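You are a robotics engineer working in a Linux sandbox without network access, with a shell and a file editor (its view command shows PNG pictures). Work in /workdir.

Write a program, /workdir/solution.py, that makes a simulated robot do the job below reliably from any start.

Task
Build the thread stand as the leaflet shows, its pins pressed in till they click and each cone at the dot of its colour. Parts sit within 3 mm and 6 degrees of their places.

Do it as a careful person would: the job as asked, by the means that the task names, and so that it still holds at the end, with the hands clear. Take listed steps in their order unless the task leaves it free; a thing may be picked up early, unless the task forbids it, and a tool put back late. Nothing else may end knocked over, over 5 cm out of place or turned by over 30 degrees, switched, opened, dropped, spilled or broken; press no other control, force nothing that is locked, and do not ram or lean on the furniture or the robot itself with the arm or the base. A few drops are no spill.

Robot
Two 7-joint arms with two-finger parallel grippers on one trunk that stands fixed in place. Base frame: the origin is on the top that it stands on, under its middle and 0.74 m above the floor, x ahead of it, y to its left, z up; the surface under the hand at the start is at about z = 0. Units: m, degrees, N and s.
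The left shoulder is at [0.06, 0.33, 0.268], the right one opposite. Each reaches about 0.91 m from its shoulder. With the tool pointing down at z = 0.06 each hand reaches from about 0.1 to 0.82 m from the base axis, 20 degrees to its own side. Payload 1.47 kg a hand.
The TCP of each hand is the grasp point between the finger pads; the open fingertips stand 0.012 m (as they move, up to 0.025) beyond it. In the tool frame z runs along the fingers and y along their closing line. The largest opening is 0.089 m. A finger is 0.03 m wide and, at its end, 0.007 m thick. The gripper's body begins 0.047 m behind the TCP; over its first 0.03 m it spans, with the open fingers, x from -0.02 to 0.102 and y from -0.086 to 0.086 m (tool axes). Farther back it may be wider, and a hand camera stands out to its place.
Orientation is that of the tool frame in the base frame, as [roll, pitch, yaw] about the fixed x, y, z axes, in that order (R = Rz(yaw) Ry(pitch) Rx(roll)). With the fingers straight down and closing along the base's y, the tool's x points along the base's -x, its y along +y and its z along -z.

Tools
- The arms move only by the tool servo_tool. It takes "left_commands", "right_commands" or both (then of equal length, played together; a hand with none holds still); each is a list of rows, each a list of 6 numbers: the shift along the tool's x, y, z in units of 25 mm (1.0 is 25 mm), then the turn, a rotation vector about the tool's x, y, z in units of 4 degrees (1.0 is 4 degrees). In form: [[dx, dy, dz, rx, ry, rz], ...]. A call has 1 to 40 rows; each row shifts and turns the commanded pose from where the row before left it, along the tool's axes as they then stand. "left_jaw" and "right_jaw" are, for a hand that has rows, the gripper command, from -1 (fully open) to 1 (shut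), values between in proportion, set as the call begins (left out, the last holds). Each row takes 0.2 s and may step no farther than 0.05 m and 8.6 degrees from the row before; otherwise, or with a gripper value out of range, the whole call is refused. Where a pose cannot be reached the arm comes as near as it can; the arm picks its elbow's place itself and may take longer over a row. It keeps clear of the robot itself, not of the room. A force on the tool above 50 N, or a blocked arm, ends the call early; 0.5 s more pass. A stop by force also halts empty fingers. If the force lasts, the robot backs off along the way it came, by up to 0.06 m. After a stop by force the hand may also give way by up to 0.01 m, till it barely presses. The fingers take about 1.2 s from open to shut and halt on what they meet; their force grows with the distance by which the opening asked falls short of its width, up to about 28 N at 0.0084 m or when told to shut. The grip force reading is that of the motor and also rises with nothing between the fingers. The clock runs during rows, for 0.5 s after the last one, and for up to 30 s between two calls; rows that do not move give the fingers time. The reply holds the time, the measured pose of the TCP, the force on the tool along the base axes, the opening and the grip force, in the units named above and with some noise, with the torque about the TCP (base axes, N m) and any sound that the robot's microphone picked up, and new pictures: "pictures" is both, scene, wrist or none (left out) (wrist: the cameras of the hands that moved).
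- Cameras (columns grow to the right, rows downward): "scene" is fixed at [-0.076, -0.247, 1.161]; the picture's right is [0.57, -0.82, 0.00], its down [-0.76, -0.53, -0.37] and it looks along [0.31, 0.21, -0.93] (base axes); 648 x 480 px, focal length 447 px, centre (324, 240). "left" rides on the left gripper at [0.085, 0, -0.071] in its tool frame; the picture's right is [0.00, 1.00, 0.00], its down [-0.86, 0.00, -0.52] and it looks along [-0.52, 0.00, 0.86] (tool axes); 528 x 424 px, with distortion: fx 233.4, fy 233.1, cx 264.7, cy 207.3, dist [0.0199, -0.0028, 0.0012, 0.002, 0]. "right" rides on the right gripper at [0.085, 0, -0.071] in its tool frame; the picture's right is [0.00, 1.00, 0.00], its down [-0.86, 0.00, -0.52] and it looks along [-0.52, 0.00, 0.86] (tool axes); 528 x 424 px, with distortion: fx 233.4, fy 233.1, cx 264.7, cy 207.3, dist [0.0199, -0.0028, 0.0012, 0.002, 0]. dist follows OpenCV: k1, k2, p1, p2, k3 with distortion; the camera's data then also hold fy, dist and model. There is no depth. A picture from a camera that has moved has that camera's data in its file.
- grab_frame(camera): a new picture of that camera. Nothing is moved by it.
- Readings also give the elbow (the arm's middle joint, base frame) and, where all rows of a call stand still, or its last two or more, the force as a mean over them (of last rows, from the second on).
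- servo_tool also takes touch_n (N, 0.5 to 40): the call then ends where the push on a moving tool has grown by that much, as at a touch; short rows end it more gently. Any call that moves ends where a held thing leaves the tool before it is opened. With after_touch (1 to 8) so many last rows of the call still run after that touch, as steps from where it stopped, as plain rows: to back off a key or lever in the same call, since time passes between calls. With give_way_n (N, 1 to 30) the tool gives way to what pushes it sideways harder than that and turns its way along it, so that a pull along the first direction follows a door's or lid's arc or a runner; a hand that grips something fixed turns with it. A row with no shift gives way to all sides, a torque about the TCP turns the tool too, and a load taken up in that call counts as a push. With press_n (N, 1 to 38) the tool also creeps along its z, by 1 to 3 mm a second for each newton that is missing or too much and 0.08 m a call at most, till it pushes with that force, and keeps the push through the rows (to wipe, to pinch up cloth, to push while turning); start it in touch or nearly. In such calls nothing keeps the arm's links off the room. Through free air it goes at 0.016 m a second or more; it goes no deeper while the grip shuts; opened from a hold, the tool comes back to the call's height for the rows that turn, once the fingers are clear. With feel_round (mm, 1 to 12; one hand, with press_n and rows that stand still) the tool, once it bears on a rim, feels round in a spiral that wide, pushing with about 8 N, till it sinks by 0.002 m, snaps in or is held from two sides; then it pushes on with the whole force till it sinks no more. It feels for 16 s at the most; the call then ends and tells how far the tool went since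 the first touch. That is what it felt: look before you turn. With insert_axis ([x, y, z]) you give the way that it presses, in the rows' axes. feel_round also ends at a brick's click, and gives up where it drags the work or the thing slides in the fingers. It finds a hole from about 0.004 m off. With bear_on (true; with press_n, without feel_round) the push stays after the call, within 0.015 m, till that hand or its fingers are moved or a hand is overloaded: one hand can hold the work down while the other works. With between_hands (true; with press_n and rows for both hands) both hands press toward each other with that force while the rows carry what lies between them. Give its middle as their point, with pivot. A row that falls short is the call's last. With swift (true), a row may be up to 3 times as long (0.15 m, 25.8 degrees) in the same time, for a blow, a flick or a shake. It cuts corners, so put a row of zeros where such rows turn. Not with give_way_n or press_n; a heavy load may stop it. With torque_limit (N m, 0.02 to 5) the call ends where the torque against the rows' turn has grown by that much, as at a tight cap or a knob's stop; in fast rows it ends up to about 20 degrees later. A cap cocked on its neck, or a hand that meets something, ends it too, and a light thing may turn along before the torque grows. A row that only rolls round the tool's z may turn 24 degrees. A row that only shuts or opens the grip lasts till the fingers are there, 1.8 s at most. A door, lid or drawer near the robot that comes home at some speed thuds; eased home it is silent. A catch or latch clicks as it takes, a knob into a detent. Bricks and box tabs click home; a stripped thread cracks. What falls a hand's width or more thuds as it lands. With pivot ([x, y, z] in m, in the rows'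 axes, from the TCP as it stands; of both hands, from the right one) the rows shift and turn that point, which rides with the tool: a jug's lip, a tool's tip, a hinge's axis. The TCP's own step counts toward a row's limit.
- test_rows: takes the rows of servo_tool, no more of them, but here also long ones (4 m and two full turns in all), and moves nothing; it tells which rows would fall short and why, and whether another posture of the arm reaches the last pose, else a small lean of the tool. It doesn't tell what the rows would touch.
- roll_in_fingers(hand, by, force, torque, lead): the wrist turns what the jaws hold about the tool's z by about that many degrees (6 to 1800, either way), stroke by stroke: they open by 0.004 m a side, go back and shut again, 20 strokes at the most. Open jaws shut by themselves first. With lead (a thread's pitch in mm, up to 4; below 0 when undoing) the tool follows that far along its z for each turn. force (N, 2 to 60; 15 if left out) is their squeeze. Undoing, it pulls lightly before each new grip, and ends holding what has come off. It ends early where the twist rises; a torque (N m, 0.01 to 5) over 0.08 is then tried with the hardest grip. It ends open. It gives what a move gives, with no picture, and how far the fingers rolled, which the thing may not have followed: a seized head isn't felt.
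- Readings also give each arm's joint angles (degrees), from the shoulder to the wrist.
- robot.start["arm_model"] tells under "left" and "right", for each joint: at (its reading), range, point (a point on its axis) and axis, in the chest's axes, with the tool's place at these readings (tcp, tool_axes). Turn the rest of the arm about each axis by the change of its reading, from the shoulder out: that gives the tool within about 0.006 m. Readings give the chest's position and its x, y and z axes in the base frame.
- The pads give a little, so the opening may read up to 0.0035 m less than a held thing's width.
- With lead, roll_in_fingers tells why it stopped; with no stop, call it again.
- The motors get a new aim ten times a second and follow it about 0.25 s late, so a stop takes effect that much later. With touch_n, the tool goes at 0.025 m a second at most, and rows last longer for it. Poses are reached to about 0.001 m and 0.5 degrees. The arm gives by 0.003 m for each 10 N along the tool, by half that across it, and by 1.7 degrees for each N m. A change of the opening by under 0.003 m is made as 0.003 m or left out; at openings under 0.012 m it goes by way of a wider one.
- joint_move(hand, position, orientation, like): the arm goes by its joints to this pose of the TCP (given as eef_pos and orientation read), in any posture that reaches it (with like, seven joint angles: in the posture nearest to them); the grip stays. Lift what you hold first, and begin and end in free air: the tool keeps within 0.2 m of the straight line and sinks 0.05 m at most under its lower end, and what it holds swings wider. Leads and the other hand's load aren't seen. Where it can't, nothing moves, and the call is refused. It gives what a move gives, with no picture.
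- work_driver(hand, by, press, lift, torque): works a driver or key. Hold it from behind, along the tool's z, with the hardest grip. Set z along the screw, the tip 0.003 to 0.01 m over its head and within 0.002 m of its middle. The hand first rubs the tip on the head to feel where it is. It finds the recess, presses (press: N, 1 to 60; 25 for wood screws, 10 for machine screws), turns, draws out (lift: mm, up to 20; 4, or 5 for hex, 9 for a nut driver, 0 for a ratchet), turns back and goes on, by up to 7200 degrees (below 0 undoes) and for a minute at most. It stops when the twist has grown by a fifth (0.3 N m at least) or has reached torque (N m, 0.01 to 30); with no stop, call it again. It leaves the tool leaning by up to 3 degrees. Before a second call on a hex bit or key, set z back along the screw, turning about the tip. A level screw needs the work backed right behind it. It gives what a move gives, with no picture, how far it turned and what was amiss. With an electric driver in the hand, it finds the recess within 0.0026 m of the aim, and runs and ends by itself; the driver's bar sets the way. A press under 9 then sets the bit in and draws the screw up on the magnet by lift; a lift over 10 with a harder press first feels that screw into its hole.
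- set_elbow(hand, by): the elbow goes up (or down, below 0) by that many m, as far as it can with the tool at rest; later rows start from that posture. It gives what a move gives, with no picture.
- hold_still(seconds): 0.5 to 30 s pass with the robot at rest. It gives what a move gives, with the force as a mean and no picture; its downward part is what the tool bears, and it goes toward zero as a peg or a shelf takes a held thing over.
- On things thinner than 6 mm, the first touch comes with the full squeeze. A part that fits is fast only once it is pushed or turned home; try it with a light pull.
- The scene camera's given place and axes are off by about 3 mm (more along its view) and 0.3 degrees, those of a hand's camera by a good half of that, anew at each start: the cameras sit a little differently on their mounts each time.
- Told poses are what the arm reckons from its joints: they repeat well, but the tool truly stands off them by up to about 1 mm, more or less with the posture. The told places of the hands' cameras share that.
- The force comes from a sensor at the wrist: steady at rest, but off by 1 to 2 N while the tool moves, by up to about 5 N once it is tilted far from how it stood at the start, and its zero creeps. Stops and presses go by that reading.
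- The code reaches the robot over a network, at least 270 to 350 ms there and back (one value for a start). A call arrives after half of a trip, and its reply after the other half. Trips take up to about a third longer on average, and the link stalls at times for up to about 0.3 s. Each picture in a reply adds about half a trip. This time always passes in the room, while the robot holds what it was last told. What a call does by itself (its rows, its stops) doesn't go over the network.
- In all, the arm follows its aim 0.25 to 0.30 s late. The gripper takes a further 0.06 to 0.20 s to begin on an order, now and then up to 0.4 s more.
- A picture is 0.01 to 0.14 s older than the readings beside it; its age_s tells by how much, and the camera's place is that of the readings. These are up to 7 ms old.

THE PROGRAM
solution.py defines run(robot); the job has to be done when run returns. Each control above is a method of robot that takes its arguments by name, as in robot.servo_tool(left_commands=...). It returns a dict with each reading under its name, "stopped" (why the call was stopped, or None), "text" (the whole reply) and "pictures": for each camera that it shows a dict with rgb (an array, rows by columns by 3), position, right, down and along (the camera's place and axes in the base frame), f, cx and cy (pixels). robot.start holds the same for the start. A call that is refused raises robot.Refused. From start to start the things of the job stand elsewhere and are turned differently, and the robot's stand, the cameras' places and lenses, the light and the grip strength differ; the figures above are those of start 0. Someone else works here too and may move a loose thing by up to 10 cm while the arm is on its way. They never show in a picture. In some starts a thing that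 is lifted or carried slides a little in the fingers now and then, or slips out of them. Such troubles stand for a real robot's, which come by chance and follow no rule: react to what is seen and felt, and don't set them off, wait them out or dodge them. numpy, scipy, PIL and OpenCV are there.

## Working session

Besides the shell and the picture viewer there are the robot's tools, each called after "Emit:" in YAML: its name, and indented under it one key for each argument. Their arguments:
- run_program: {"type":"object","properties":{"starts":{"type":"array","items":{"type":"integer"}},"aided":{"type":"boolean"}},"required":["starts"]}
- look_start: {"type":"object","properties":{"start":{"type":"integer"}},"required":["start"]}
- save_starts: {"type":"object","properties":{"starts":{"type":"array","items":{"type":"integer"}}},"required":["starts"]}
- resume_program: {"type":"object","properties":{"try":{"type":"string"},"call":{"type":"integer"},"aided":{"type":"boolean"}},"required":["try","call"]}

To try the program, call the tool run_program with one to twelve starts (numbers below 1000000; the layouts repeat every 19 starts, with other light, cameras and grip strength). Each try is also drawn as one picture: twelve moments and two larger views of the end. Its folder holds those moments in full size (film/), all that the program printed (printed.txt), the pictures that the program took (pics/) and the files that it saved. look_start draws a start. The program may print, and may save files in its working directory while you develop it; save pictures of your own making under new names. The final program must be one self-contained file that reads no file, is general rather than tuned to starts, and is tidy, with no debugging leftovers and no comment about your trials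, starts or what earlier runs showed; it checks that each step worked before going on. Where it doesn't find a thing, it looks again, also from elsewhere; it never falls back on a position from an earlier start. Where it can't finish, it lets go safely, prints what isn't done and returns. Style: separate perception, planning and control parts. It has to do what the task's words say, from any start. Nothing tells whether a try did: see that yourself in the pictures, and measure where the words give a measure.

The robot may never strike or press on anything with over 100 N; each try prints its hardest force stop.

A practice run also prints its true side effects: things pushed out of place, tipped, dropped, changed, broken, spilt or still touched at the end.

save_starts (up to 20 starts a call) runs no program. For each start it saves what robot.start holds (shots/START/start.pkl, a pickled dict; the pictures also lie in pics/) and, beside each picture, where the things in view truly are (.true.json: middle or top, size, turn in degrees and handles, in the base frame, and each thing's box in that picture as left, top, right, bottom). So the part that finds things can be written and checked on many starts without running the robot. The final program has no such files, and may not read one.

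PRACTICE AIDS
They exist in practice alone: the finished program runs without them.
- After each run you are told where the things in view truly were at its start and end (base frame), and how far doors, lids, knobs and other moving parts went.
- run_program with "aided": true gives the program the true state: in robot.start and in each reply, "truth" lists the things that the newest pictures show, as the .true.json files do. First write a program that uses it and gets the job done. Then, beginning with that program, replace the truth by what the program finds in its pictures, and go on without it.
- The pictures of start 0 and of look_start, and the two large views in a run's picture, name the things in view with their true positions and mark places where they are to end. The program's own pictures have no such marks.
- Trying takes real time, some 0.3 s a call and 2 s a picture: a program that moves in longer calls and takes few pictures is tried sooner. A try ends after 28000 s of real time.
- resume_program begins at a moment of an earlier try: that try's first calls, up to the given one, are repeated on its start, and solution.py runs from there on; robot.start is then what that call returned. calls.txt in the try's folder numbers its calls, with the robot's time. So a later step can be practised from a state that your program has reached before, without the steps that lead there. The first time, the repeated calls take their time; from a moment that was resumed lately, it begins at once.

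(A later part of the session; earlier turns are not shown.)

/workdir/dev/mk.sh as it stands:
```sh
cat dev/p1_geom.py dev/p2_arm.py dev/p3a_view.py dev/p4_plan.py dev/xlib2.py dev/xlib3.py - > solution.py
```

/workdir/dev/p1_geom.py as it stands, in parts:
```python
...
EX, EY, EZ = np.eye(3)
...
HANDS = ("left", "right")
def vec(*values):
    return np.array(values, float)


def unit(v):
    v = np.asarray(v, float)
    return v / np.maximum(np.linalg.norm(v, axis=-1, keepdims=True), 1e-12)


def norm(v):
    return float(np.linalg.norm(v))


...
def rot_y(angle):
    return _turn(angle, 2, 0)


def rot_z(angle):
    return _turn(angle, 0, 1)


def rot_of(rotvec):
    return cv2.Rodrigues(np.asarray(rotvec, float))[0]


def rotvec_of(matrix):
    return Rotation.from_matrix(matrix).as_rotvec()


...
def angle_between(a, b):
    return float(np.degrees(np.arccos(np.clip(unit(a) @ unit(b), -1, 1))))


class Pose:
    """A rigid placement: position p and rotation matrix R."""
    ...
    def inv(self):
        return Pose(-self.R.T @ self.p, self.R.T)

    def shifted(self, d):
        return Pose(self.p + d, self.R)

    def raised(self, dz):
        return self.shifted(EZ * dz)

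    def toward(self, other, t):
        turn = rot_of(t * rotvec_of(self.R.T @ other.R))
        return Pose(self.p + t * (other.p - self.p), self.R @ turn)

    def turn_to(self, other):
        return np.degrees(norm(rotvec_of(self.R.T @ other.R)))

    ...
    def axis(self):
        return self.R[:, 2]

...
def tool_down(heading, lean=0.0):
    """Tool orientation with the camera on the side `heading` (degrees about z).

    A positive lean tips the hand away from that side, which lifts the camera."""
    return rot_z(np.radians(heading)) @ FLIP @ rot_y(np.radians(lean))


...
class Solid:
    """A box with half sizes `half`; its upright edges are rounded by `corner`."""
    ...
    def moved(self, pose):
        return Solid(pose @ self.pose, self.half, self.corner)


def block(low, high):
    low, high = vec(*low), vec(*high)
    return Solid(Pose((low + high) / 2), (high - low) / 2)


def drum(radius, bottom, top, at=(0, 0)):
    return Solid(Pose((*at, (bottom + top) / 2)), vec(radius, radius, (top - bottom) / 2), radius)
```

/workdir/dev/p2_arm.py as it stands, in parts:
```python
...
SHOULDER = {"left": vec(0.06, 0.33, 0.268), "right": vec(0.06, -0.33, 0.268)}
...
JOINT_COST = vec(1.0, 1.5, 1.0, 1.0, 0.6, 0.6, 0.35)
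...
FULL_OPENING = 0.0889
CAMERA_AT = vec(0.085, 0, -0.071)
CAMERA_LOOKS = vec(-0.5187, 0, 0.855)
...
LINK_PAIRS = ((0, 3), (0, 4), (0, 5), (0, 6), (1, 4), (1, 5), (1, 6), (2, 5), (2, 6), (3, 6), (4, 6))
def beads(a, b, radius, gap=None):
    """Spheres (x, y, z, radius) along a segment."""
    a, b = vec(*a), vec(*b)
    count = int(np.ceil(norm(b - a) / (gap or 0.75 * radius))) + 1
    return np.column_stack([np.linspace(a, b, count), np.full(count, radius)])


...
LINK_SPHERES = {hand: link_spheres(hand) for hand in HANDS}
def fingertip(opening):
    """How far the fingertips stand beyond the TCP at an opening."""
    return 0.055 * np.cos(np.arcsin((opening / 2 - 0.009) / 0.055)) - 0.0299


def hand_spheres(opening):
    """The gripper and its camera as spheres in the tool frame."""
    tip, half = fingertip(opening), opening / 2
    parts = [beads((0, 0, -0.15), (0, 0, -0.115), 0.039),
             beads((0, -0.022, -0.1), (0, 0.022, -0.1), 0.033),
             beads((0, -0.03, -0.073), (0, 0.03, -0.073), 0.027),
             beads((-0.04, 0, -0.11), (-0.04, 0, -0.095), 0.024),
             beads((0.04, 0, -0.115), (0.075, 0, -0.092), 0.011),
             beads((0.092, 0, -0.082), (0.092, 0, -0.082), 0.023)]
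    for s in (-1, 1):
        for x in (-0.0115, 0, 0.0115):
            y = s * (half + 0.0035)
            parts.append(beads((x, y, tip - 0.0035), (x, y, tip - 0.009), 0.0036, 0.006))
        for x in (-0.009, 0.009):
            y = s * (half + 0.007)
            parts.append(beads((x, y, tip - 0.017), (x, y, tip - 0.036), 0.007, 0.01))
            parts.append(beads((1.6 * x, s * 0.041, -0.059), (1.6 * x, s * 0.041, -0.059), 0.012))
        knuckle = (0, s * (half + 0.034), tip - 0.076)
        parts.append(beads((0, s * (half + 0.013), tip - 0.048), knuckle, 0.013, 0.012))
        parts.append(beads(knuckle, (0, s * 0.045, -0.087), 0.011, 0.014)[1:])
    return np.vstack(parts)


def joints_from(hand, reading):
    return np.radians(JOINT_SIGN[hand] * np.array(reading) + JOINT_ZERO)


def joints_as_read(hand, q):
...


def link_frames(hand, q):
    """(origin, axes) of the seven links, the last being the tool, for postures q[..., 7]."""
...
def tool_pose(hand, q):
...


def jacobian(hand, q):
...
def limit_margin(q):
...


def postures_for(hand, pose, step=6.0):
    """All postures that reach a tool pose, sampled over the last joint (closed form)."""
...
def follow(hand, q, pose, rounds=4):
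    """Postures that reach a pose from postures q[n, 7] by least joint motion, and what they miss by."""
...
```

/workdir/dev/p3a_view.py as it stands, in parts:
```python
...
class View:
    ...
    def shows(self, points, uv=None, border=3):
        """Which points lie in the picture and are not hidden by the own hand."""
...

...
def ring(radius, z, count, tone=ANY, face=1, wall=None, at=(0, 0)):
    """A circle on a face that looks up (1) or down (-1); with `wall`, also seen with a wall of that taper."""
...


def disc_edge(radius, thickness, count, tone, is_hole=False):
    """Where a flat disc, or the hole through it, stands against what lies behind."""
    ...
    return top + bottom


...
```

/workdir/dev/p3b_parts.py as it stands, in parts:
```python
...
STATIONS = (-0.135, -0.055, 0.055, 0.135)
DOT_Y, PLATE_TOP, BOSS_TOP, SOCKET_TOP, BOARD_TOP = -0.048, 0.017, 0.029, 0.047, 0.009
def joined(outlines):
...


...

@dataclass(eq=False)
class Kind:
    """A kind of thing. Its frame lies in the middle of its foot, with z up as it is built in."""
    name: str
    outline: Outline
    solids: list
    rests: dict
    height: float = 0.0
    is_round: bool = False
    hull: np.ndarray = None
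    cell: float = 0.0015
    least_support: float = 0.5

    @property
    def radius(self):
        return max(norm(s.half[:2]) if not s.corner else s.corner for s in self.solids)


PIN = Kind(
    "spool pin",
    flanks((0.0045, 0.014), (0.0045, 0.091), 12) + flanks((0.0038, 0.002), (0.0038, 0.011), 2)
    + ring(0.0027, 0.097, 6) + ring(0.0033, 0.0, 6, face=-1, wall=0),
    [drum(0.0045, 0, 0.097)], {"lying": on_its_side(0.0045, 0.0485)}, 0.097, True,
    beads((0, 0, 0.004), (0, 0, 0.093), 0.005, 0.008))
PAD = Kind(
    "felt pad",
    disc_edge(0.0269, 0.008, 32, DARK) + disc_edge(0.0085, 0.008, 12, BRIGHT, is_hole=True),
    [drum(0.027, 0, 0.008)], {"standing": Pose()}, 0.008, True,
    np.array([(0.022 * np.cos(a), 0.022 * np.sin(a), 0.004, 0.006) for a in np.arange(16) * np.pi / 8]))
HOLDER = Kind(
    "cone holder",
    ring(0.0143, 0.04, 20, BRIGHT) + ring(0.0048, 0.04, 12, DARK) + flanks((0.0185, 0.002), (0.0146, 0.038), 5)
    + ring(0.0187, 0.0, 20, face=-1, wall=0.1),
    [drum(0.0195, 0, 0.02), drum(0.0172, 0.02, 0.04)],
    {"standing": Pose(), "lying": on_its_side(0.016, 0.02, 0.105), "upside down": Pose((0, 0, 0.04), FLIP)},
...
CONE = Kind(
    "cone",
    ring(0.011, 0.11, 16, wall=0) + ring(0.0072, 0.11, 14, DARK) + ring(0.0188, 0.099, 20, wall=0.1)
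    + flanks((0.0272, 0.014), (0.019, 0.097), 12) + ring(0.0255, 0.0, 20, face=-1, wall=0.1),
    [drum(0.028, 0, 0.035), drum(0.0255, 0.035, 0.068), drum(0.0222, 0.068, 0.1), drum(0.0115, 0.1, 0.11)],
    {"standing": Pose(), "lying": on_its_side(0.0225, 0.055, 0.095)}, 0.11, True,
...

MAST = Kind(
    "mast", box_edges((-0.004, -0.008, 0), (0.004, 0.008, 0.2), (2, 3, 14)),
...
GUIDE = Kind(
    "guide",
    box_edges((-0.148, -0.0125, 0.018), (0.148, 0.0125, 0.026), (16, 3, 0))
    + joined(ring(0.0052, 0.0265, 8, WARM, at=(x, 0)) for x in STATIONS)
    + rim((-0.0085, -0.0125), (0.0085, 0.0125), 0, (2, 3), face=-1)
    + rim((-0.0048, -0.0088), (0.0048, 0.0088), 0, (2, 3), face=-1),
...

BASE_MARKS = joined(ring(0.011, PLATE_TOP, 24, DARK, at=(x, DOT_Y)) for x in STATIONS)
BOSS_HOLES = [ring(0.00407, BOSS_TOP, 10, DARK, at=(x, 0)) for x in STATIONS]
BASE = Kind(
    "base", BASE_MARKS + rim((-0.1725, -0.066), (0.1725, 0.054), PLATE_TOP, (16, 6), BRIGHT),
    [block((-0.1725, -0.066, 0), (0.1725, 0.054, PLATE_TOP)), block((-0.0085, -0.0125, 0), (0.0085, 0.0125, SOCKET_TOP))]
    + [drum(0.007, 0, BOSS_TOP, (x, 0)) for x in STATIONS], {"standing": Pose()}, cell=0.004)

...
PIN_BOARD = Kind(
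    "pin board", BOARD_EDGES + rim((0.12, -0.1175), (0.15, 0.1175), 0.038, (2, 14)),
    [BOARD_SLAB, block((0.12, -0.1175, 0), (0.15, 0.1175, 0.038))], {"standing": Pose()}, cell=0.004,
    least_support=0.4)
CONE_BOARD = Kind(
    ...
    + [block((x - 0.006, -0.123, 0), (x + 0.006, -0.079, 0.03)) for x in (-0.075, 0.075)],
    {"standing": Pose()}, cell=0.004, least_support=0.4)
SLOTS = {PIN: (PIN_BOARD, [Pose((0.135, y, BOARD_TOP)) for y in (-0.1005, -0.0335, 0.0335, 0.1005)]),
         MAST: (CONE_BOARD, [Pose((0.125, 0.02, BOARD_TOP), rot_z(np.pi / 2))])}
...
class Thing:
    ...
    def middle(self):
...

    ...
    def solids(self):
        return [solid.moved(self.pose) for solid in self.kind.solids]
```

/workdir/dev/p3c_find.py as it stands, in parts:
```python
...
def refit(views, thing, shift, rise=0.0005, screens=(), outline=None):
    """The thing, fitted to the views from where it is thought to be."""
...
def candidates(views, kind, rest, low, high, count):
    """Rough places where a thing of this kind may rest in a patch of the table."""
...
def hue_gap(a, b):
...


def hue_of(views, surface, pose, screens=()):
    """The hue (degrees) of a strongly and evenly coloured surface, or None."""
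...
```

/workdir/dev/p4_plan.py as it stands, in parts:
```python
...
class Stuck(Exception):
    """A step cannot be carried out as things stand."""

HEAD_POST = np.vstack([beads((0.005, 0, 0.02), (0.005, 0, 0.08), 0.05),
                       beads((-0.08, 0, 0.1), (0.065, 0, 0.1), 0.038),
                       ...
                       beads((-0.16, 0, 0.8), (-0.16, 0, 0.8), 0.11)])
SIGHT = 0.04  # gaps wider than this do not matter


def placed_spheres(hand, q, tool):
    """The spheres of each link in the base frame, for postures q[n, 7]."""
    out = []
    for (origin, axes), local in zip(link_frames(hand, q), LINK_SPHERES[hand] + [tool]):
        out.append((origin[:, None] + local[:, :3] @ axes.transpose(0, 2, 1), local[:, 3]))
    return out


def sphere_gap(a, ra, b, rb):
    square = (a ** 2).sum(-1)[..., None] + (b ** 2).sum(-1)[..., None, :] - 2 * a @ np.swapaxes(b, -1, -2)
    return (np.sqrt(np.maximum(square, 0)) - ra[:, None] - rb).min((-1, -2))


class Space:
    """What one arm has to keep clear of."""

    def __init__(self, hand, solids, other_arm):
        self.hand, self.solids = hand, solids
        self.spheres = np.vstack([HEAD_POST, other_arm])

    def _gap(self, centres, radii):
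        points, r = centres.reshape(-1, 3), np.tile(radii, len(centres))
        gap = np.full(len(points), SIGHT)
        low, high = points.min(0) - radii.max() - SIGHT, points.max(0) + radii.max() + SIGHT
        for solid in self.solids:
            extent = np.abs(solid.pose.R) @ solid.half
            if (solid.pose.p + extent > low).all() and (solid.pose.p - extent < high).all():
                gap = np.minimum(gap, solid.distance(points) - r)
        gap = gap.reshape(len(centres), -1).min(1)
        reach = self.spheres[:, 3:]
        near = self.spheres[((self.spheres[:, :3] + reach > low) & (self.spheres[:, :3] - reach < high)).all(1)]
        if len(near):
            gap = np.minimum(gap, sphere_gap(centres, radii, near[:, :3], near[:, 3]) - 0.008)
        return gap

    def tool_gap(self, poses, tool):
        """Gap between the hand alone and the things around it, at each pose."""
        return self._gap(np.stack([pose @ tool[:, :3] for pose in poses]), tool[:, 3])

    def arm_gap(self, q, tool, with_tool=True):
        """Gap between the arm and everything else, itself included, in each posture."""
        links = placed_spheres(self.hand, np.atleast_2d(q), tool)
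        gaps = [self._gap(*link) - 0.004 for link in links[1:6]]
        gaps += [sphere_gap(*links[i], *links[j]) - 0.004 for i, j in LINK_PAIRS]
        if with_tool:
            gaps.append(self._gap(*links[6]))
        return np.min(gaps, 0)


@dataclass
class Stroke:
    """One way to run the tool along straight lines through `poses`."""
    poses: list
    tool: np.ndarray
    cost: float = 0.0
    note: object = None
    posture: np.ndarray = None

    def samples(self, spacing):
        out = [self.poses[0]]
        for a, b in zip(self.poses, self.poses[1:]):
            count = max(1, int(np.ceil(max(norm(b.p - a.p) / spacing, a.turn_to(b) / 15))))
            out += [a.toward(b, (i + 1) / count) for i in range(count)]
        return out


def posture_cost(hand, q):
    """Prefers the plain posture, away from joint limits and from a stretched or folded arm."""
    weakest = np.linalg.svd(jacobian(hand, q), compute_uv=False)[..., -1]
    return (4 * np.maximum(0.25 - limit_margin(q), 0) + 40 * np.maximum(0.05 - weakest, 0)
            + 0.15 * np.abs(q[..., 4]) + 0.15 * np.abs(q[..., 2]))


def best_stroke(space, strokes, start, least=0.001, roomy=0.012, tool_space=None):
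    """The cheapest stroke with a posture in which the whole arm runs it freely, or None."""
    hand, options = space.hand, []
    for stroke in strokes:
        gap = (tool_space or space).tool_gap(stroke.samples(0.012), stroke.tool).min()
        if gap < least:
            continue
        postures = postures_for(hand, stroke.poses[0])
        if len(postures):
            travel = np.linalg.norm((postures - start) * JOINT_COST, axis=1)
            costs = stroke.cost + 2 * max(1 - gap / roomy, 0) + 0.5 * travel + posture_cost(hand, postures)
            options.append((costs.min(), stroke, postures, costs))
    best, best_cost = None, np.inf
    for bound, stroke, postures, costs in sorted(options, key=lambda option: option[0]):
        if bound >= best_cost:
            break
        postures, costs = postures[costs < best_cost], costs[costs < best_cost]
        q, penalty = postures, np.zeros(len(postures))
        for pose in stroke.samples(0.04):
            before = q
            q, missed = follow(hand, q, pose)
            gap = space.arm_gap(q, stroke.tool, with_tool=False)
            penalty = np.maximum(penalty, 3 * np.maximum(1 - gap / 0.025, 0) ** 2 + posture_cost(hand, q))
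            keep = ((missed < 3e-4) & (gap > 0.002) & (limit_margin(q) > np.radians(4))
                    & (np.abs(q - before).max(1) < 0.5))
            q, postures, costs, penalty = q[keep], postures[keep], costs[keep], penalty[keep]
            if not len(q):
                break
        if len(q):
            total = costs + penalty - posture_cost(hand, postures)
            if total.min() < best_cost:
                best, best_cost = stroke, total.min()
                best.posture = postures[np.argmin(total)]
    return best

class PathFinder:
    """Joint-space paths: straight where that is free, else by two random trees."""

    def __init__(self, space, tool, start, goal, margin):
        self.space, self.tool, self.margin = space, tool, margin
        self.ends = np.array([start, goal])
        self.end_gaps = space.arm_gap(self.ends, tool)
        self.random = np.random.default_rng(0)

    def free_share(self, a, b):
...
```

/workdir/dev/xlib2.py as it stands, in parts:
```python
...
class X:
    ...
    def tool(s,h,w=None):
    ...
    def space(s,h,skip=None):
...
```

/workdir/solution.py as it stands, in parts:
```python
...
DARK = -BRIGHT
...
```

View /workdir/view/a.png

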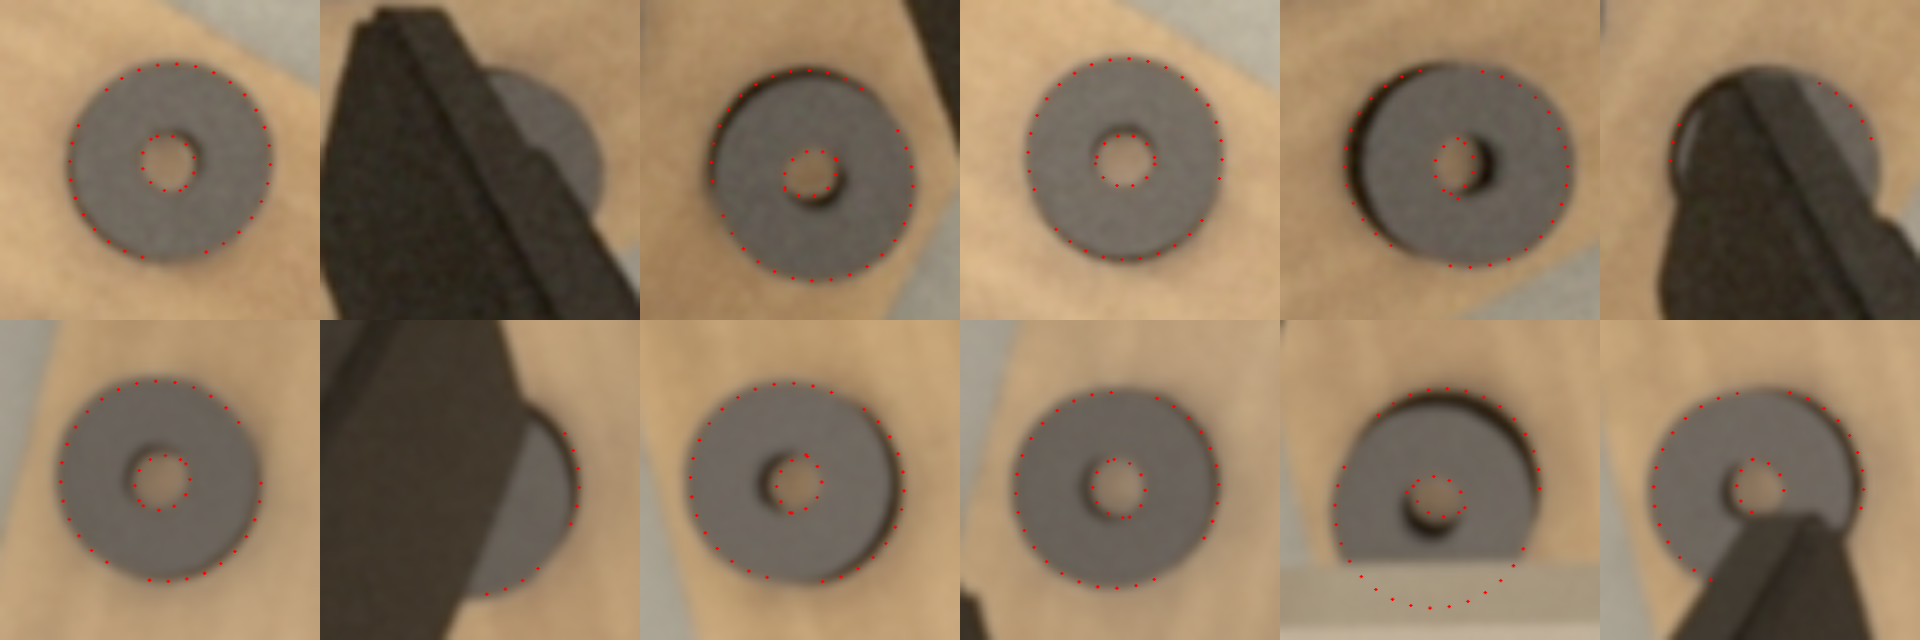

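```bash
cd /workdir/dev; python3 - <<'E'
s=open('p2_arm.py').read()
s=s.replace('''             beads((-0.04, 0, -0.11)''','''             beads((0.022, -0.04, -0.0555), (0.022, 0.04, -0.0555), 0.0095, 0.01),
             beads((-0.04, 0, -0.11)''')
s+='''def placed_spheres(hand, q, tool):
    """The spheres of each link in the base frame, for postures q[n, 7]."""
    return [(origin[:, None] + local[:, :3] @ axes.transpose(0, 2, 1), local[:, 3])
            for (origin, axes), local in zip(link_frames(hand, q), LINK_SPHERES[hand] + [tool])]


def arm_spheres(hand, q, tool):
    return np.vstack([np.column_stack([centres[0], radii]) for centres, radii in placed_spheres(hand, q[None], tool)])


def moved_spheres(pose, spheres):
    return np.column_stack([pose @ spheres[:, :3], spheres[:, 3]])


'''
open('p2_arm.py','w').write(s)
s=open('p3b_parts.py').read()
s=s.replace('disc_edge(0.0269,','disc_edge(0.0274,')
s=s.replace('''MAST = Kind(''','''THREAD = joined(ring(0.0286 - 0.099 * z, z, 10, face=0, wall=0.1) for z in (0.03, 0.055, 0.08))

MAST = Kind(''')
s=s.replace('''    cell: float = 0.0015
    least_support: float = 0.5
''','''    cell: float = 0.0015
''').replace(''', cell=0.004,
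    least_support=0.4)''',', cell=0.004)').replace(', least_support=0.4','')
s=s.replace('''BOSS_HOLES = [ring(0.00407, BOSS_TOP, 10, DARK, at=(x, 0)) for x in STATIONS]
''','''BOSS_HOLES = joined(ring(0.00407, BOSS_TOP, 10, DARK, at=(x, 0)) for x in STATIONS)
DOTS = [ring(0.005, PLATE_TOP, 8, at=(x, DOT_Y)) for x in STATIONS]
''')
s=s.replace('BASE_MARKS = joined(ring(0.011, PLATE_TOP, 24, DARK','DOT_EDGES = joined(ring(0.011, PLATE_TOP, 24, DARK').replace('"base", BASE_MARKS','"base", DOT_EDGES')
s=s.replace('''

@dataclass(eq=False)
class Thing:''','''NEEDED = {PIN: 4, PAD: 4, HOLDER: 4, CONE: 4, MAST: 1, GUIDE: 1}

TABLE = block((-2, -2, -1), (2, 2, 0))
BEHIND_PIN_BOARD = [
    block((-2, 0.3, -1), (2, 2, 2)),  # side wall
    block((0.435, -2, -1), (2, 2, 2)),  # front wall
    Solid(Pose((0.295, 0.045, 0.125), rot_y(0.55)), vec(0.02, 0.22, 0.165)),  # leaflet
    block((0.185, -0.465, 0), (0.435, -0.165, 0.11))]  # tub
HEAD_POST = ([drum(0.05, 0, 0.09, (0.003, 0)), block((-0.13, -0.031, 0.088), (0.076, 0.031, 0.118)),
              Solid(Pose((-0.0925, 0, 0.425), rot_y(-0.291)), vec(0.03, 0.03, 0.34), 0.03),
              drum(0.11, 0.69, 0.91, (-0.16, 0))])
COLUMNS = [drum(0.064, 0, 0.02, SHOULDER[hand][:2]) for hand in HANDS]


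@dataclass(eq=False)
class Thing:''')
s=s.replace('''        return [solid.moved(self.pose) for solid in self.kind.solids]
''','''        return [solid.moved(self.pose) for solid in self.kind.solids]

    def placed(self, frame):
        return replace(self, pose=frame @ self.pose)
''')
open('p3b_parts.py','w').write(s)
E
cat > p3d_scene.py <<'E'
# =====================================================================================
# Perception: what stands where
# =====================================================================================

SURE, DOUBTFUL = 0.55, 0.35  # support above which a thing is taken as found, and below which as gone


def levelled(pose, z=0.0):
    return Pose((*pose.p[:2], z), rot_z(pose.yaw))


def overlap(thing, solids):
    """How deep the core of a thing lies in any of the solids."""
    core = thing.pose @ thing.kind.hull[:, :3]
    return max((-(solid.distance(core) - 0.5 * thing.kind.hull[:, 3]).min() for solid in solids), default=-1.0)


class Scene:
    """The base, the two boards, the loose parts and the parts built so far (these in the base's frame)."""

    def __init__(self):
        self.fixtures = {}
        self.furniture = []
        self.loose = []
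        self.built = []
        self.dot_hues = []

    @property
    def base(self):
        return self.fixtures[BASE].pose

    @property
    def boards(self):
        return [thing for kind, thing in self.fixtures.items() if kind is not BASE]

    def standing_things(self, without=None):
        built = [thing.placed(self.base) for thing in self.built if thing is not without]
        return [thing for thing in self.loose if thing is not without] + built

    def solids(self, without=None):
        return [solid for thing in self.standing_things(without) for solid in thing.solids]

    def supports(self):
        return [TABLE] + [solid for thing in self.fixtures.values() for solid in thing.solids]

    def level_at(self, point):
        """Height of the table, board or base plate under a point."""
        plates = [thing.solids[0] for thing in self.fixtures.values()]
        return max([2 * plate.half[2] for plate in plates if plate.distance(vec(*point[:2], 0.004)[None]) < 0.004],
                   default=0.0)

    def missing(self, kind):
        """How many parts of a kind are neither built in nor known to lie somewhere."""
        return NEEDED[kind] - sum(t.kind is kind for t in self.built) - len(self.at_hand(kind))

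    def at_hand(self, kind, hue=None):
        return [t for t in self.loose if t.kind is kind and t.support >= DOUBTFUL and hue in (None, t.hue)]

    # ---- base and boards

    def spot_fixture(self, views, kind, low, high):
        """Searches a patch of the table for the base or a board."""
        screens = self.solids() if kind is not BASE else []
        found = [refit(views, thing, 2 * kind.cell, 0.004, screens)
                 for thing in candidates(views, kind, "standing", vec(*low), vec(*high), 6)]
        found = [thing for thing in found if thing.seen >= 0.6 * len(kind.outline)]
        best = max(found, key=lambda thing: thing.support, default=None)
        if best is None or best.support < 0.62:
            return False
        self.move_fixture(kind, best.pose)
        return True

    def move_fixture(self, kind, pose):
        """Notes a new place of the base or a board; what stands in a board's slots goes along."""
        pose, before = levelled(pose), self.fixtures.get(kind)
        for part, (board, slots) in SLOTS.items():
            if board is kind and before is None:
                self.loose += [Thing(part, pose @ slot, "in its slot", 1.0) for slot in slots]
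            elif board is kind:
                for thing in self.loose:
                    if thing.kind is part and thing.rest == "in its slot":
                        thing.pose = pose @ before.pose.inv() @ thing.pose
        if kind is PIN_BOARD and before is None:
            self.furniture = [solid.moved(Pose(pose.p)) for solid in BEHIND_PIN_BOARD]
        self.fixtures[kind] = Thing(kind, pose)

    def sight_base(self, views, screens=()):
        """The base as these views show it from its known place."""
        return refit(views, self.fixtures[BASE], 0.002, 0.001, self.solids() + list(screens),
                     BASE.outline + BOSS_HOLES)

    def read_dots(self, views):
        hues = [hue_of(views, dot, self.base) for dot in DOTS]
        if None not in hues:
            self.dot_hues = hues

    # ---- loose parts

    def _dot_hue_of(self, views, cone):
        hue = hue_of(views, THREAD, cone.pose)
        if hue is not None:
            nearest = min(self.dot_hues, key=lambda dot: hue_gap(dot, hue))
            if hue_gap(nearest, hue) < 30:
                return nearest
        return None

    def spot(self, views, kind, centre, radius):
        """Searches the table around a point for parts of a kind and keeps the best of all known."""
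        low, high = centre[:2] - radius, centre[:2] + radius
        screens = [solid for thing in self.standing_things() if thing.kind is not kind and thing.support >= SURE
                   for solid in thing.solids]
        found = []
        for rest in kind.rests:
            for thing in candidates(views, kind, rest, low, high, 4 + NEEDED[kind]):
                thing.pose = thing.pose.raised(self.level_at(thing.middle))
                thing = refit(views, thing, 2 * kind.cell, 0.001, screens)
                if kind is CONE:
                    thing.hue = self._dot_hue_of(views, thing)
                if thing.support >= SURE and thing.seen >= 0.25 * len(kind.outline) and (
                        kind is not CONE or thing.hue is not None):
                    found.append(thing)
        self._keep_best(kind, found)

    def _keep_best(self, kind, found):
        built = [thing for thing in self.built if thing.kind is kind]
        others = [thing for thing in self.loose if thing.kind is not kind]
        taken = self.furniture + HEAD_POST + COLUMNS + [s for t in self.built for s in t.placed(self.base).solids]
        kept = []
        for thing in sorted(found + [t for t in self.loose if t.kind is kind], key=lambda t: -t.support):
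            rivals = kept + [t for t in others if t.support > thing.support]
            if (len(kept) + len(built) < NEEDED[kind]
                    and overlap(thing, taken + [solid for t in rivals for solid in t.solids]) < 0
                    and (thing.hue is None or thing.hue not in [t.hue for t in kept + built])):
                kept.append(thing)
        self.loose = others + kept

    def check(self, view, screens=()):
        """Marks the loose parts that the view should show but does not, and returns them."""
        gone = []
        for thing in self.loose:
            if (thing.kind not in SLOTS and thing.support >= DOUBTFUL and norm(thing.middle - view.pose.p) < 0.35
                    and view.shows(thing.middle[None], border=25)):
                seen = refit([view], thing, 0.003, 0.001, self.solids(thing) + list(screens))
                if seen.seen >= 0.3 * len(thing.kind.outline) and seen.support < 0.25:
                    thing.support = 0.0
                    gone.append(thing)
        return gone


E
python3 - <<'E'
s=open('/workdir/dev/p4_plan.py').read()
a=s.index('HEAD_POST = np'); b=s.index('def sphere_gap')
s=s[:a]+'''SIGHT = 0.04  # gaps wider than this do not matter
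ROOMY = 0.012  # a hand that has this much room is content


'''+s[b:]
a=s.index('class Space:'); b=s.index('@dataclass\nclass Stroke')
s=s[:a]+'''class Space:
    """What one arm has to keep clear of; on a stroke, the hand may pass close by the `near` solids."""

    def __init__(self, hand, solids, near, other_arm):
        self.hand, self.solids, self.spheres = hand, solids + near, other_arm
        self.allowance = np.repeat([0, ROOMY], [len(solids), len(near)])
        middles = np.array([solid.pose.p for solid in self.solids])
        extents = np.array([np.abs(solid.pose.R) @ solid.half for solid in self.solids])
        self.low, self.high = middles - extents, middles + extents

    def _gap(self, centres, radii, lenient=False):
        points, r = centres.reshape(-1, 3), np.tile(radii, len(centres))
        gap = np.full(len(points), SIGHT)
        low, high = points.min(0) - radii.max() - SIGHT, points.max(0) + radii.max() + SIGHT
        for k in np.flatnonzero(((self.high > low) & (self.low < high)).all(1)):
            distance = self.solids[k].distance(points) - r
            gap = np.minimum(gap, distance + lenient * self.allowance[k] * (distance > 0))
        gap = gap.reshape(len(centres), -1).min(1)
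        reach = self.spheres[:, 3:]
        near = self.spheres[((self.spheres[:, :3] + reach > low) & (self.spheres[:, :3] - reach < high)).all(1)]
        if len(near):
            gap = np.minimum(gap, sphere_gap(centres, radii, near[:, :3], near[:, 3]) - 0.006)
        return gap

    def tool_gap(self, poses, tool):
        """Least gap between the hand alone and the things around it, over the poses."""
        return self._gap(np.stack([pose @ tool[:, :3] for pose in poses]), tool[:, 3], True).min()

    def arm_gap(self, q, tool, with_tool=True):
        """Gap between the arm and everything else, itself included, in each posture."""
        links = placed_spheres(self.hand, np.atleast_2d(q), tool)
        gaps = [self._gap(*link) - 0.004 for link in links[1:6]]
        gaps += [sphere_gap(*links[i], *links[j]) - 0.004 for i, j in LINK_PAIRS]
        if with_tool:
            gaps.append(self._gap(*links[6]))
        return np.min(gaps, 0)


'''+s[b:]
s=s.replace('''    """One way to run the tool along straight lines through `poses`."""
    poses: list
    tool: np.ndarray
    cost: float = 0.0
    note: object = None
    posture: np.ndarray = None
''','''    """One way to run the tool along straight lines through `poses`, beginning in `posture`."""
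    poses: list
    tool: np.ndarray
    cost: float = 0.0
    grip: object = None
    posture: np.ndarray = None
''')
a=s.index('def posture_cost'); b=s.index('class PathFinder')
s=s[:a]+'''def posture_cost(hand, q):
    """Prefers the plain posture, away from joint limits and from a stretched or folded arm."""
    weakest = np.linalg.svd(jacobian(hand, q), compute_uv=False)[..., -1]
    return (4 * np.maximum(0.25 - limit_margin(q), 0) + 40 * np.maximum(0.05 - weakest, 0)
            + 3 * np.maximum(np.abs(q[..., 1]) - 0.9, 0) + 0.15 * np.abs(q[..., 4]) + 0.15 * np.abs(q[..., 2]))


def running_cost(space, stroke, postures):
    """What it costs to run a stroke from each posture; infinite where the arm cannot."""
    q, left, cost = postures, np.arange(len(postures)), np.zeros(len(postures))
    for pose in stroke.samples(0.04):
        before = q
        q, missed = follow(space.hand, q, pose)
        gap = space.arm_gap(q, stroke.tool, with_tool=False)
        cost[left] = np.maximum(cost[left], 3 * np.maximum(1 - gap / 0.025, 0) ** 2 + posture_cost(space.hand, q))
        free = (missed < 3e-4) & (gap > 0.002) & (limit_margin(q) > np.radians(4)) & (np.abs(q - before).max(1) < 0.5)
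        cost[left[~free]] = np.inf
        q, left = q[free], left[free]
        if not len(q):
            break
    return cost


def best_stroke(space, strokes, start, least=0.002):
    """The cheapest stroke, with a posture in which the whole arm runs it freely, or None."""
    best, best_cost = None, np.inf
    for tier, group in itertools.groupby(sorted(strokes, key=lambda s: s.cost), lambda s: int(s.cost)):
        if tier + 0.5 > best_cost:
            break
        options = []
        for stroke in group:
            postures = postures_for(space.hand, stroke.poses[0])
            gap = space.tool_gap(stroke.samples(0.012), stroke.tool) if len(postures) else -1
            if gap >= least:
                costs = (stroke.cost + 3 * max(1 - gap / ROOMY, 0)
                         + 0.4 * np.linalg.norm((postures - start) * JOINT_COST, axis=1))
                options.append((stroke, postures, costs, costs + posture_cost(space.hand, postures)))
        for stroke, postures, costs, bounds in sorted(options, key=lambda option: option[3].min()):
            hopeful = bounds < best_cost
            if hopeful.any():
                totals = costs[hopeful] + running_cost(space, stroke, postures[hopeful])
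                if totals.min() < best_cost:
                    best, best_cost = replace(stroke, posture=postures[hopeful][totals.argmin()]), totals.min()
    return best


'''+s[b:]
s=s.replace('def __init__(self, space, tool, start, goal, margin):\n        self.space, self.tool, self.margin = space, tool, margin','def __init__(self, space, tool, start, goal, random, margin=0.025):\n        self.space, self.tool, self.random, self.margin = space, tool, random, margin').replace('        self.random = np.random.default_rng(0)\n','')
open('/workdir/dev/p4_plan.py','w').write(s)
E
cat > p4b_grips.py <<'E'
# =====================================================================================
# Planning: the building steps, grips and strokes
# =====================================================================================

CEILING = 0.145  # nothing but the pins' tops and the mast comes near this height
STEEPEST = 60  # degrees between the tool and straight down


@dataclass
class Step:
    """One part's place on the base: its foot's height when seated, and when it first meets its counterpart."""
    kind: Kind
    x: float
    seat: float
    mouth: float
    hue: float = None
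    drop: float = 0.0

    def pose(self, turn=0.0):
        return Pose((self.x, 0, self.seat), rot_z(turn))

    def turns(self):
        return np.radians(np.arange(0, 360, 20 if self.kind.is_round else 180))

    def __str__(self):
        return self.kind.name + (f" {STATIONS.index(self.x) + 1}" if self.x in STATIONS else "")


def building_steps(dot_hues):
    """The leaflet's order. A pad is let go where the palm stops it, and slides down the rest of its pin."""
    return ([Step(PIN, x, 0.017, BOSS_TOP) for x in STATIONS]
            + [Step(PAD, x, 0.017, 0.114, drop=0.03) for x in STATIONS]
            + [Step(HOLDER, x, 0.029, 0.114) for x in STATIONS]
            + [Step(CONE, x, 0.025, 0.114, hue) for x, hue in zip(STATIONS, dot_hues)]
            + [Step(MAST, 0, 0.017, SOCKET_TOP), Step(GUIDE, 0, 0.201, 0.217)])


@dataclass
class Hold:
    """A place where the finger pads may take a part, in the part's frame; a final one serves to build it in."""
    point: tuple
    width: float
    across: np.ndarray = None
    cost: float = 0.0
    is_final: bool = True


HOLDS = {
    PIN: [Hold((0, 0, 0.052), 0.009), Hold((0, 0, 0.075), 0.009, cost=1), Hold((0, 0, 0.02), 0.009, is_final=False)],
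    PAD: [Hold((0, 0, 0.004), 0.054)],
    HOLDER: [Hold((0, 0, 0.029), 0.033), Hold((0, 0, 0.02), 0.034, cost=1)],
    CONE: [Hold((0, 0, 0.082), 0.042), Hold((0, 0, 0.066), 0.046, cost=1), Hold((0, 0, 0.035), 0.052, is_final=False)],
    MAST: [Hold((0, 0, 0.158), 0.008, EX), Hold((0, 0, 0.158), 0.016, EY, 1),
           Hold((0, 0, 0.09), 0.008, EX, is_final=False), Hold((0, 0, 0.09), 0.016, EY, is_final=False)],
    GUIDE: [Hold((0, 0, 0.024), 0.025, EY)] + [Hold((x, 0, 0.022), 0.025, EY, is_final=False) for x in (-0.05, 0.05)]
           + [Hold((x, 0, 0.022), 0.008, EZ, is_final=False) for x in (-0.05, 0.05)]}


@dataclass
class Grip:
    """The tool's pose in a part's frame, and its lean from the way in which the part is built in."""
    hold: Hold
    pose: Pose
    lean: float
    tilt: float

    @property
    def opening(self):
        return min(self.hold.width + 0.018, FULL_OPENING)

    @property
    def is_final(self):
        return self.hold.is_final and self.lean < 50


def grips_on(thing, level=-1.0):
    """The grips that come at a thing from above and keep the fingertips off the level that it rests on."""
    up = thing.pose.R[2]
    for hold in HOLDS[thing.kind]:
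        if hold.across is not None:
            closings = [hold.across, -hold.across]
        elif abs(up[2]) > 0.7:
            closings = list(rot_z(np.radians(np.arange(0, 360, 20))) @ thing.pose.R[0] * vec(1, 1, 0))
        else:
            closings = [np.cross(up, EZ), np.cross(EZ, up)]
        for closing in map(unit, closings):
            straight = -EZ if abs(closing[2]) < 0.5 else EY
            for angle in np.radians(np.arange(-180, 180, 15)):
                approach = rot_of(angle * closing) @ straight
                tilt = angle_between(approach, -up)
                if tilt <= STEEPEST and (level < 0 or abs(closing @ up) < 0.3):
                    pose = _tool_on(hold, np.column_stack([np.cross(closing, approach), closing, approach]),
                                    up, (thing.pose @ vec(*hold.point))[2] - level)
                    if pose:
                        yield Grip(hold, pose, angle_between(approach, -EZ), tilt)


def _tool_on(hold, axes, up, height):
    """Puts the hold in the middle of the pads, or as much nearer to their lowest corner as the level asks."""
    tip, (slant, _, down) = fingertip(hold.width), up @ axes
    for aside in (0.0, 0.008):
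        beyond = max(0.012, tip + (0.002 + (0.015 - aside) * abs(slant) - height) / -down)
        if beyond < tip - 0.001:
            return Pose(hold.point - axes @ vec(-np.sign(slant) * aside, 0, beyond), axes)
    return None


def pick_stroke(thing, grip, cost):
    """From high up along the tool's axis to the grip, then straight up."""
    at = thing.pose @ grip.pose
    way = max((CEILING + 0.025 - at.p[2]) / -at.axis[2], 0.085)
    lowest = (thing.pose @ thing.kind.hull[:, :3])[:, 2].min() - 0.01
    return Stroke([at.shifted(-way * at.axis), at, at.raised(max(CEILING - lowest, 0.03))],
                  hand_spheres(grip.opening), cost, grip)


def put_stroke(goal, grip, rise, cost=0.0):
    """From above down to where the held part stands at `goal`, then back along the tool's axis."""
    at = goal @ grip.pose
    clear = at.shifted(-0.06 * at.axis)
    return Stroke([at.raised(rise), at, clear, clear.raised(max(CEILING + 0.03 - clear.p[2], 0.02))],
                  hand_spheres(grip.opening), cost, grip)


def building_strokes(base, step, grip):
    rise = max(CEILING, step.mouth + 0.035) - step.seat - step.drop
    return [put_stroke((base @ step.pose(turn)).raised(step.drop), grip, rise) for turn in step.turns()]


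def viewing_strokes(target, distance, headings, lean, tool):
    """Tool poses from which the hand's camera looks at a point."""
    turns = [tool_down(heading, lean) for heading in headings]
    return [Stroke([Pose(target - turn @ (distance * CAMERA_LOOKS + CAMERA_AT), turn)], tool) for turn in turns]


E
cat > p5_control.py <<'E'
# =====================================================================================
# Control: one arm with its hand and camera
# =====================================================================================


class Slipped(Stuck):
    """The held part has left the fingers."""


def rows_between(a, b, step):
    """Rows for servo_tool that carry the tool straight from one pose to another."""
    count = max(1, int(np.ceil(max(norm(b.p - a.p) / step, a.turn_to(b) / 7))))
    poses = [a.toward(b, i / count) for i in range(count + 1)]
    moves = [before.inv() @ after for before, after in zip(poses, poses[1:])]
    return [[*(move.p / 0.025).tolist(), *(np.degrees(rotvec_of(move.R)) / 4).tolist()] for move in moves]


class Arm:
    """Moves one arm. `readings` is the robot's latest reply, shared by both arms."""

    def __init__(self, robot, hand, readings):
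        self.robot, self.hand, self.readings = robot, hand, readings
        self.aim = self.pose
        self.mount = Pose()
        self.held = self.grip = None

    @property
    def pose(self):
        turn = Rotation.from_euler("xyz", self.readings[f"{self.hand}_orientation"], degrees=True)
        return Pose(self.readings[f"{self.hand}_eef_pos"], turn.as_matrix())

    @property
    def q(self):
        return joints_from(self.hand, self.readings[f"{self.hand}_joint angles"])

    @property
    def opening(self):
        return self.readings[f"{self.hand}_opening"]

    @property
    def load(self):
        """The held part, in the base frame."""
        return self.held and replace(self.held, pose=self.pose @ self.grip.pose.inv())

    def hull(self, loaded=True):
        spheres = hand_spheres(self.opening)
        if self.held and loaded:
            return np.vstack([spheres, moved_spheres(self.grip.pose.inv(), self.held.kind.hull)])
        return spheres

    def spheres(self, loaded=True):
        return arm_spheres(self.hand, self.q, self.hull(loaded))

    def _take(self, reply):
        self.readings.update(reply)
        if reply["stopped"] or norm(self.pose.p - self.aim.p) > 0.004:
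            self.aim = self.pose
        if self.held and ("left the tool" in (reply["stopped"] or "") or self.opening < 0.45 * self.grip.hold.width):
            raise Slipped(f"the {self.held.kind.name} has slipped out of the {self.hand} hand")
        return reply

    def servo(self, target, step=0.03, opening=None, wait=0, **options):
        """Runs the tool straight to a pose and returns the reply."""
        rows = rows_between(self.aim, target, max(step, norm(target.p - self.aim.p) / 36)) + [[0.0] * 6] * wait
        options[f"{self.hand}_commands"] = rows
        if opening is not None:
            options[f"{self.hand}_jaw"] = float(np.clip(1 - 2 * opening / FULL_OPENING, -1, 1))
        reply = self.robot.servo_tool(**options)
        self.aim = target
        return self._take(reply)

    def move(self, target, step=0.03, **options):
        """A straight move through free air, which has to arrive."""
        stopped = self.servo(target, step, **options)["stopped"]
        if stopped or norm(self.pose.p - target.p) > 0.006:
            raise Stuck(f"the {self.hand} hand did not get where it should ({stopped or 'out of reach'})")

    def feel_to(self, target, force, step=0.005):
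        """Moves until the hand meets something; returns how much of the way is left."""
        way = unit(target.p - self.aim.p)
        self.servo(target, step, touch_n=force)
        return float((target.p - self.pose.p) @ way)

    def feel_round(self, reach, force):
        """Feels for a hole below the held part and pushes the part into it."""
        down = (self.pose.R.T @ -EZ).tolist()
        self.servo(self.aim, wait=2, press_n=force, feel_round=reach, insert_axis=down)
        self.aim = self.pose

    def set_opening(self, opening):
        if abs(opening - self.opening) > 0.003:
            self.servo(self.aim, opening=opening)

    def release(self):
        opening = self.grip.opening
        self.held = self.grip = None
        self.servo(self.aim, opening=opening, wait=1)

    def picture(self, target=None, **options):
        """Comes to rest, at `target` if given, and returns the hand camera's picture."""
        self.move(target or self.aim, wait=1, pictures="wrist", **options)
        return self.readings["pictures"][self.hand]

    def swing_to(self, q):
        """Goes by the joints to a posture; False if the robot refuses, or ends in another posture."""
        target = tool_pose(self.hand, q)
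        try:
            reply = self.robot.joint_move(
                hand=self.hand, position=target.p.tolist(), like=joints_as_read(self.hand, q).tolist(),
                orientation=Rotation.from_matrix(target.R).as_euler("xyz", degrees=True).tolist())
        except self.robot.Refused:
            return False
        self.aim = target
        if self._take(reply)["stopped"]:
            raise Stuck(f"the {self.hand} arm was stopped ({reply['stopped']})")
        return np.abs(self.q - q).max() < 0.35


E
```

```text
(no output)
```

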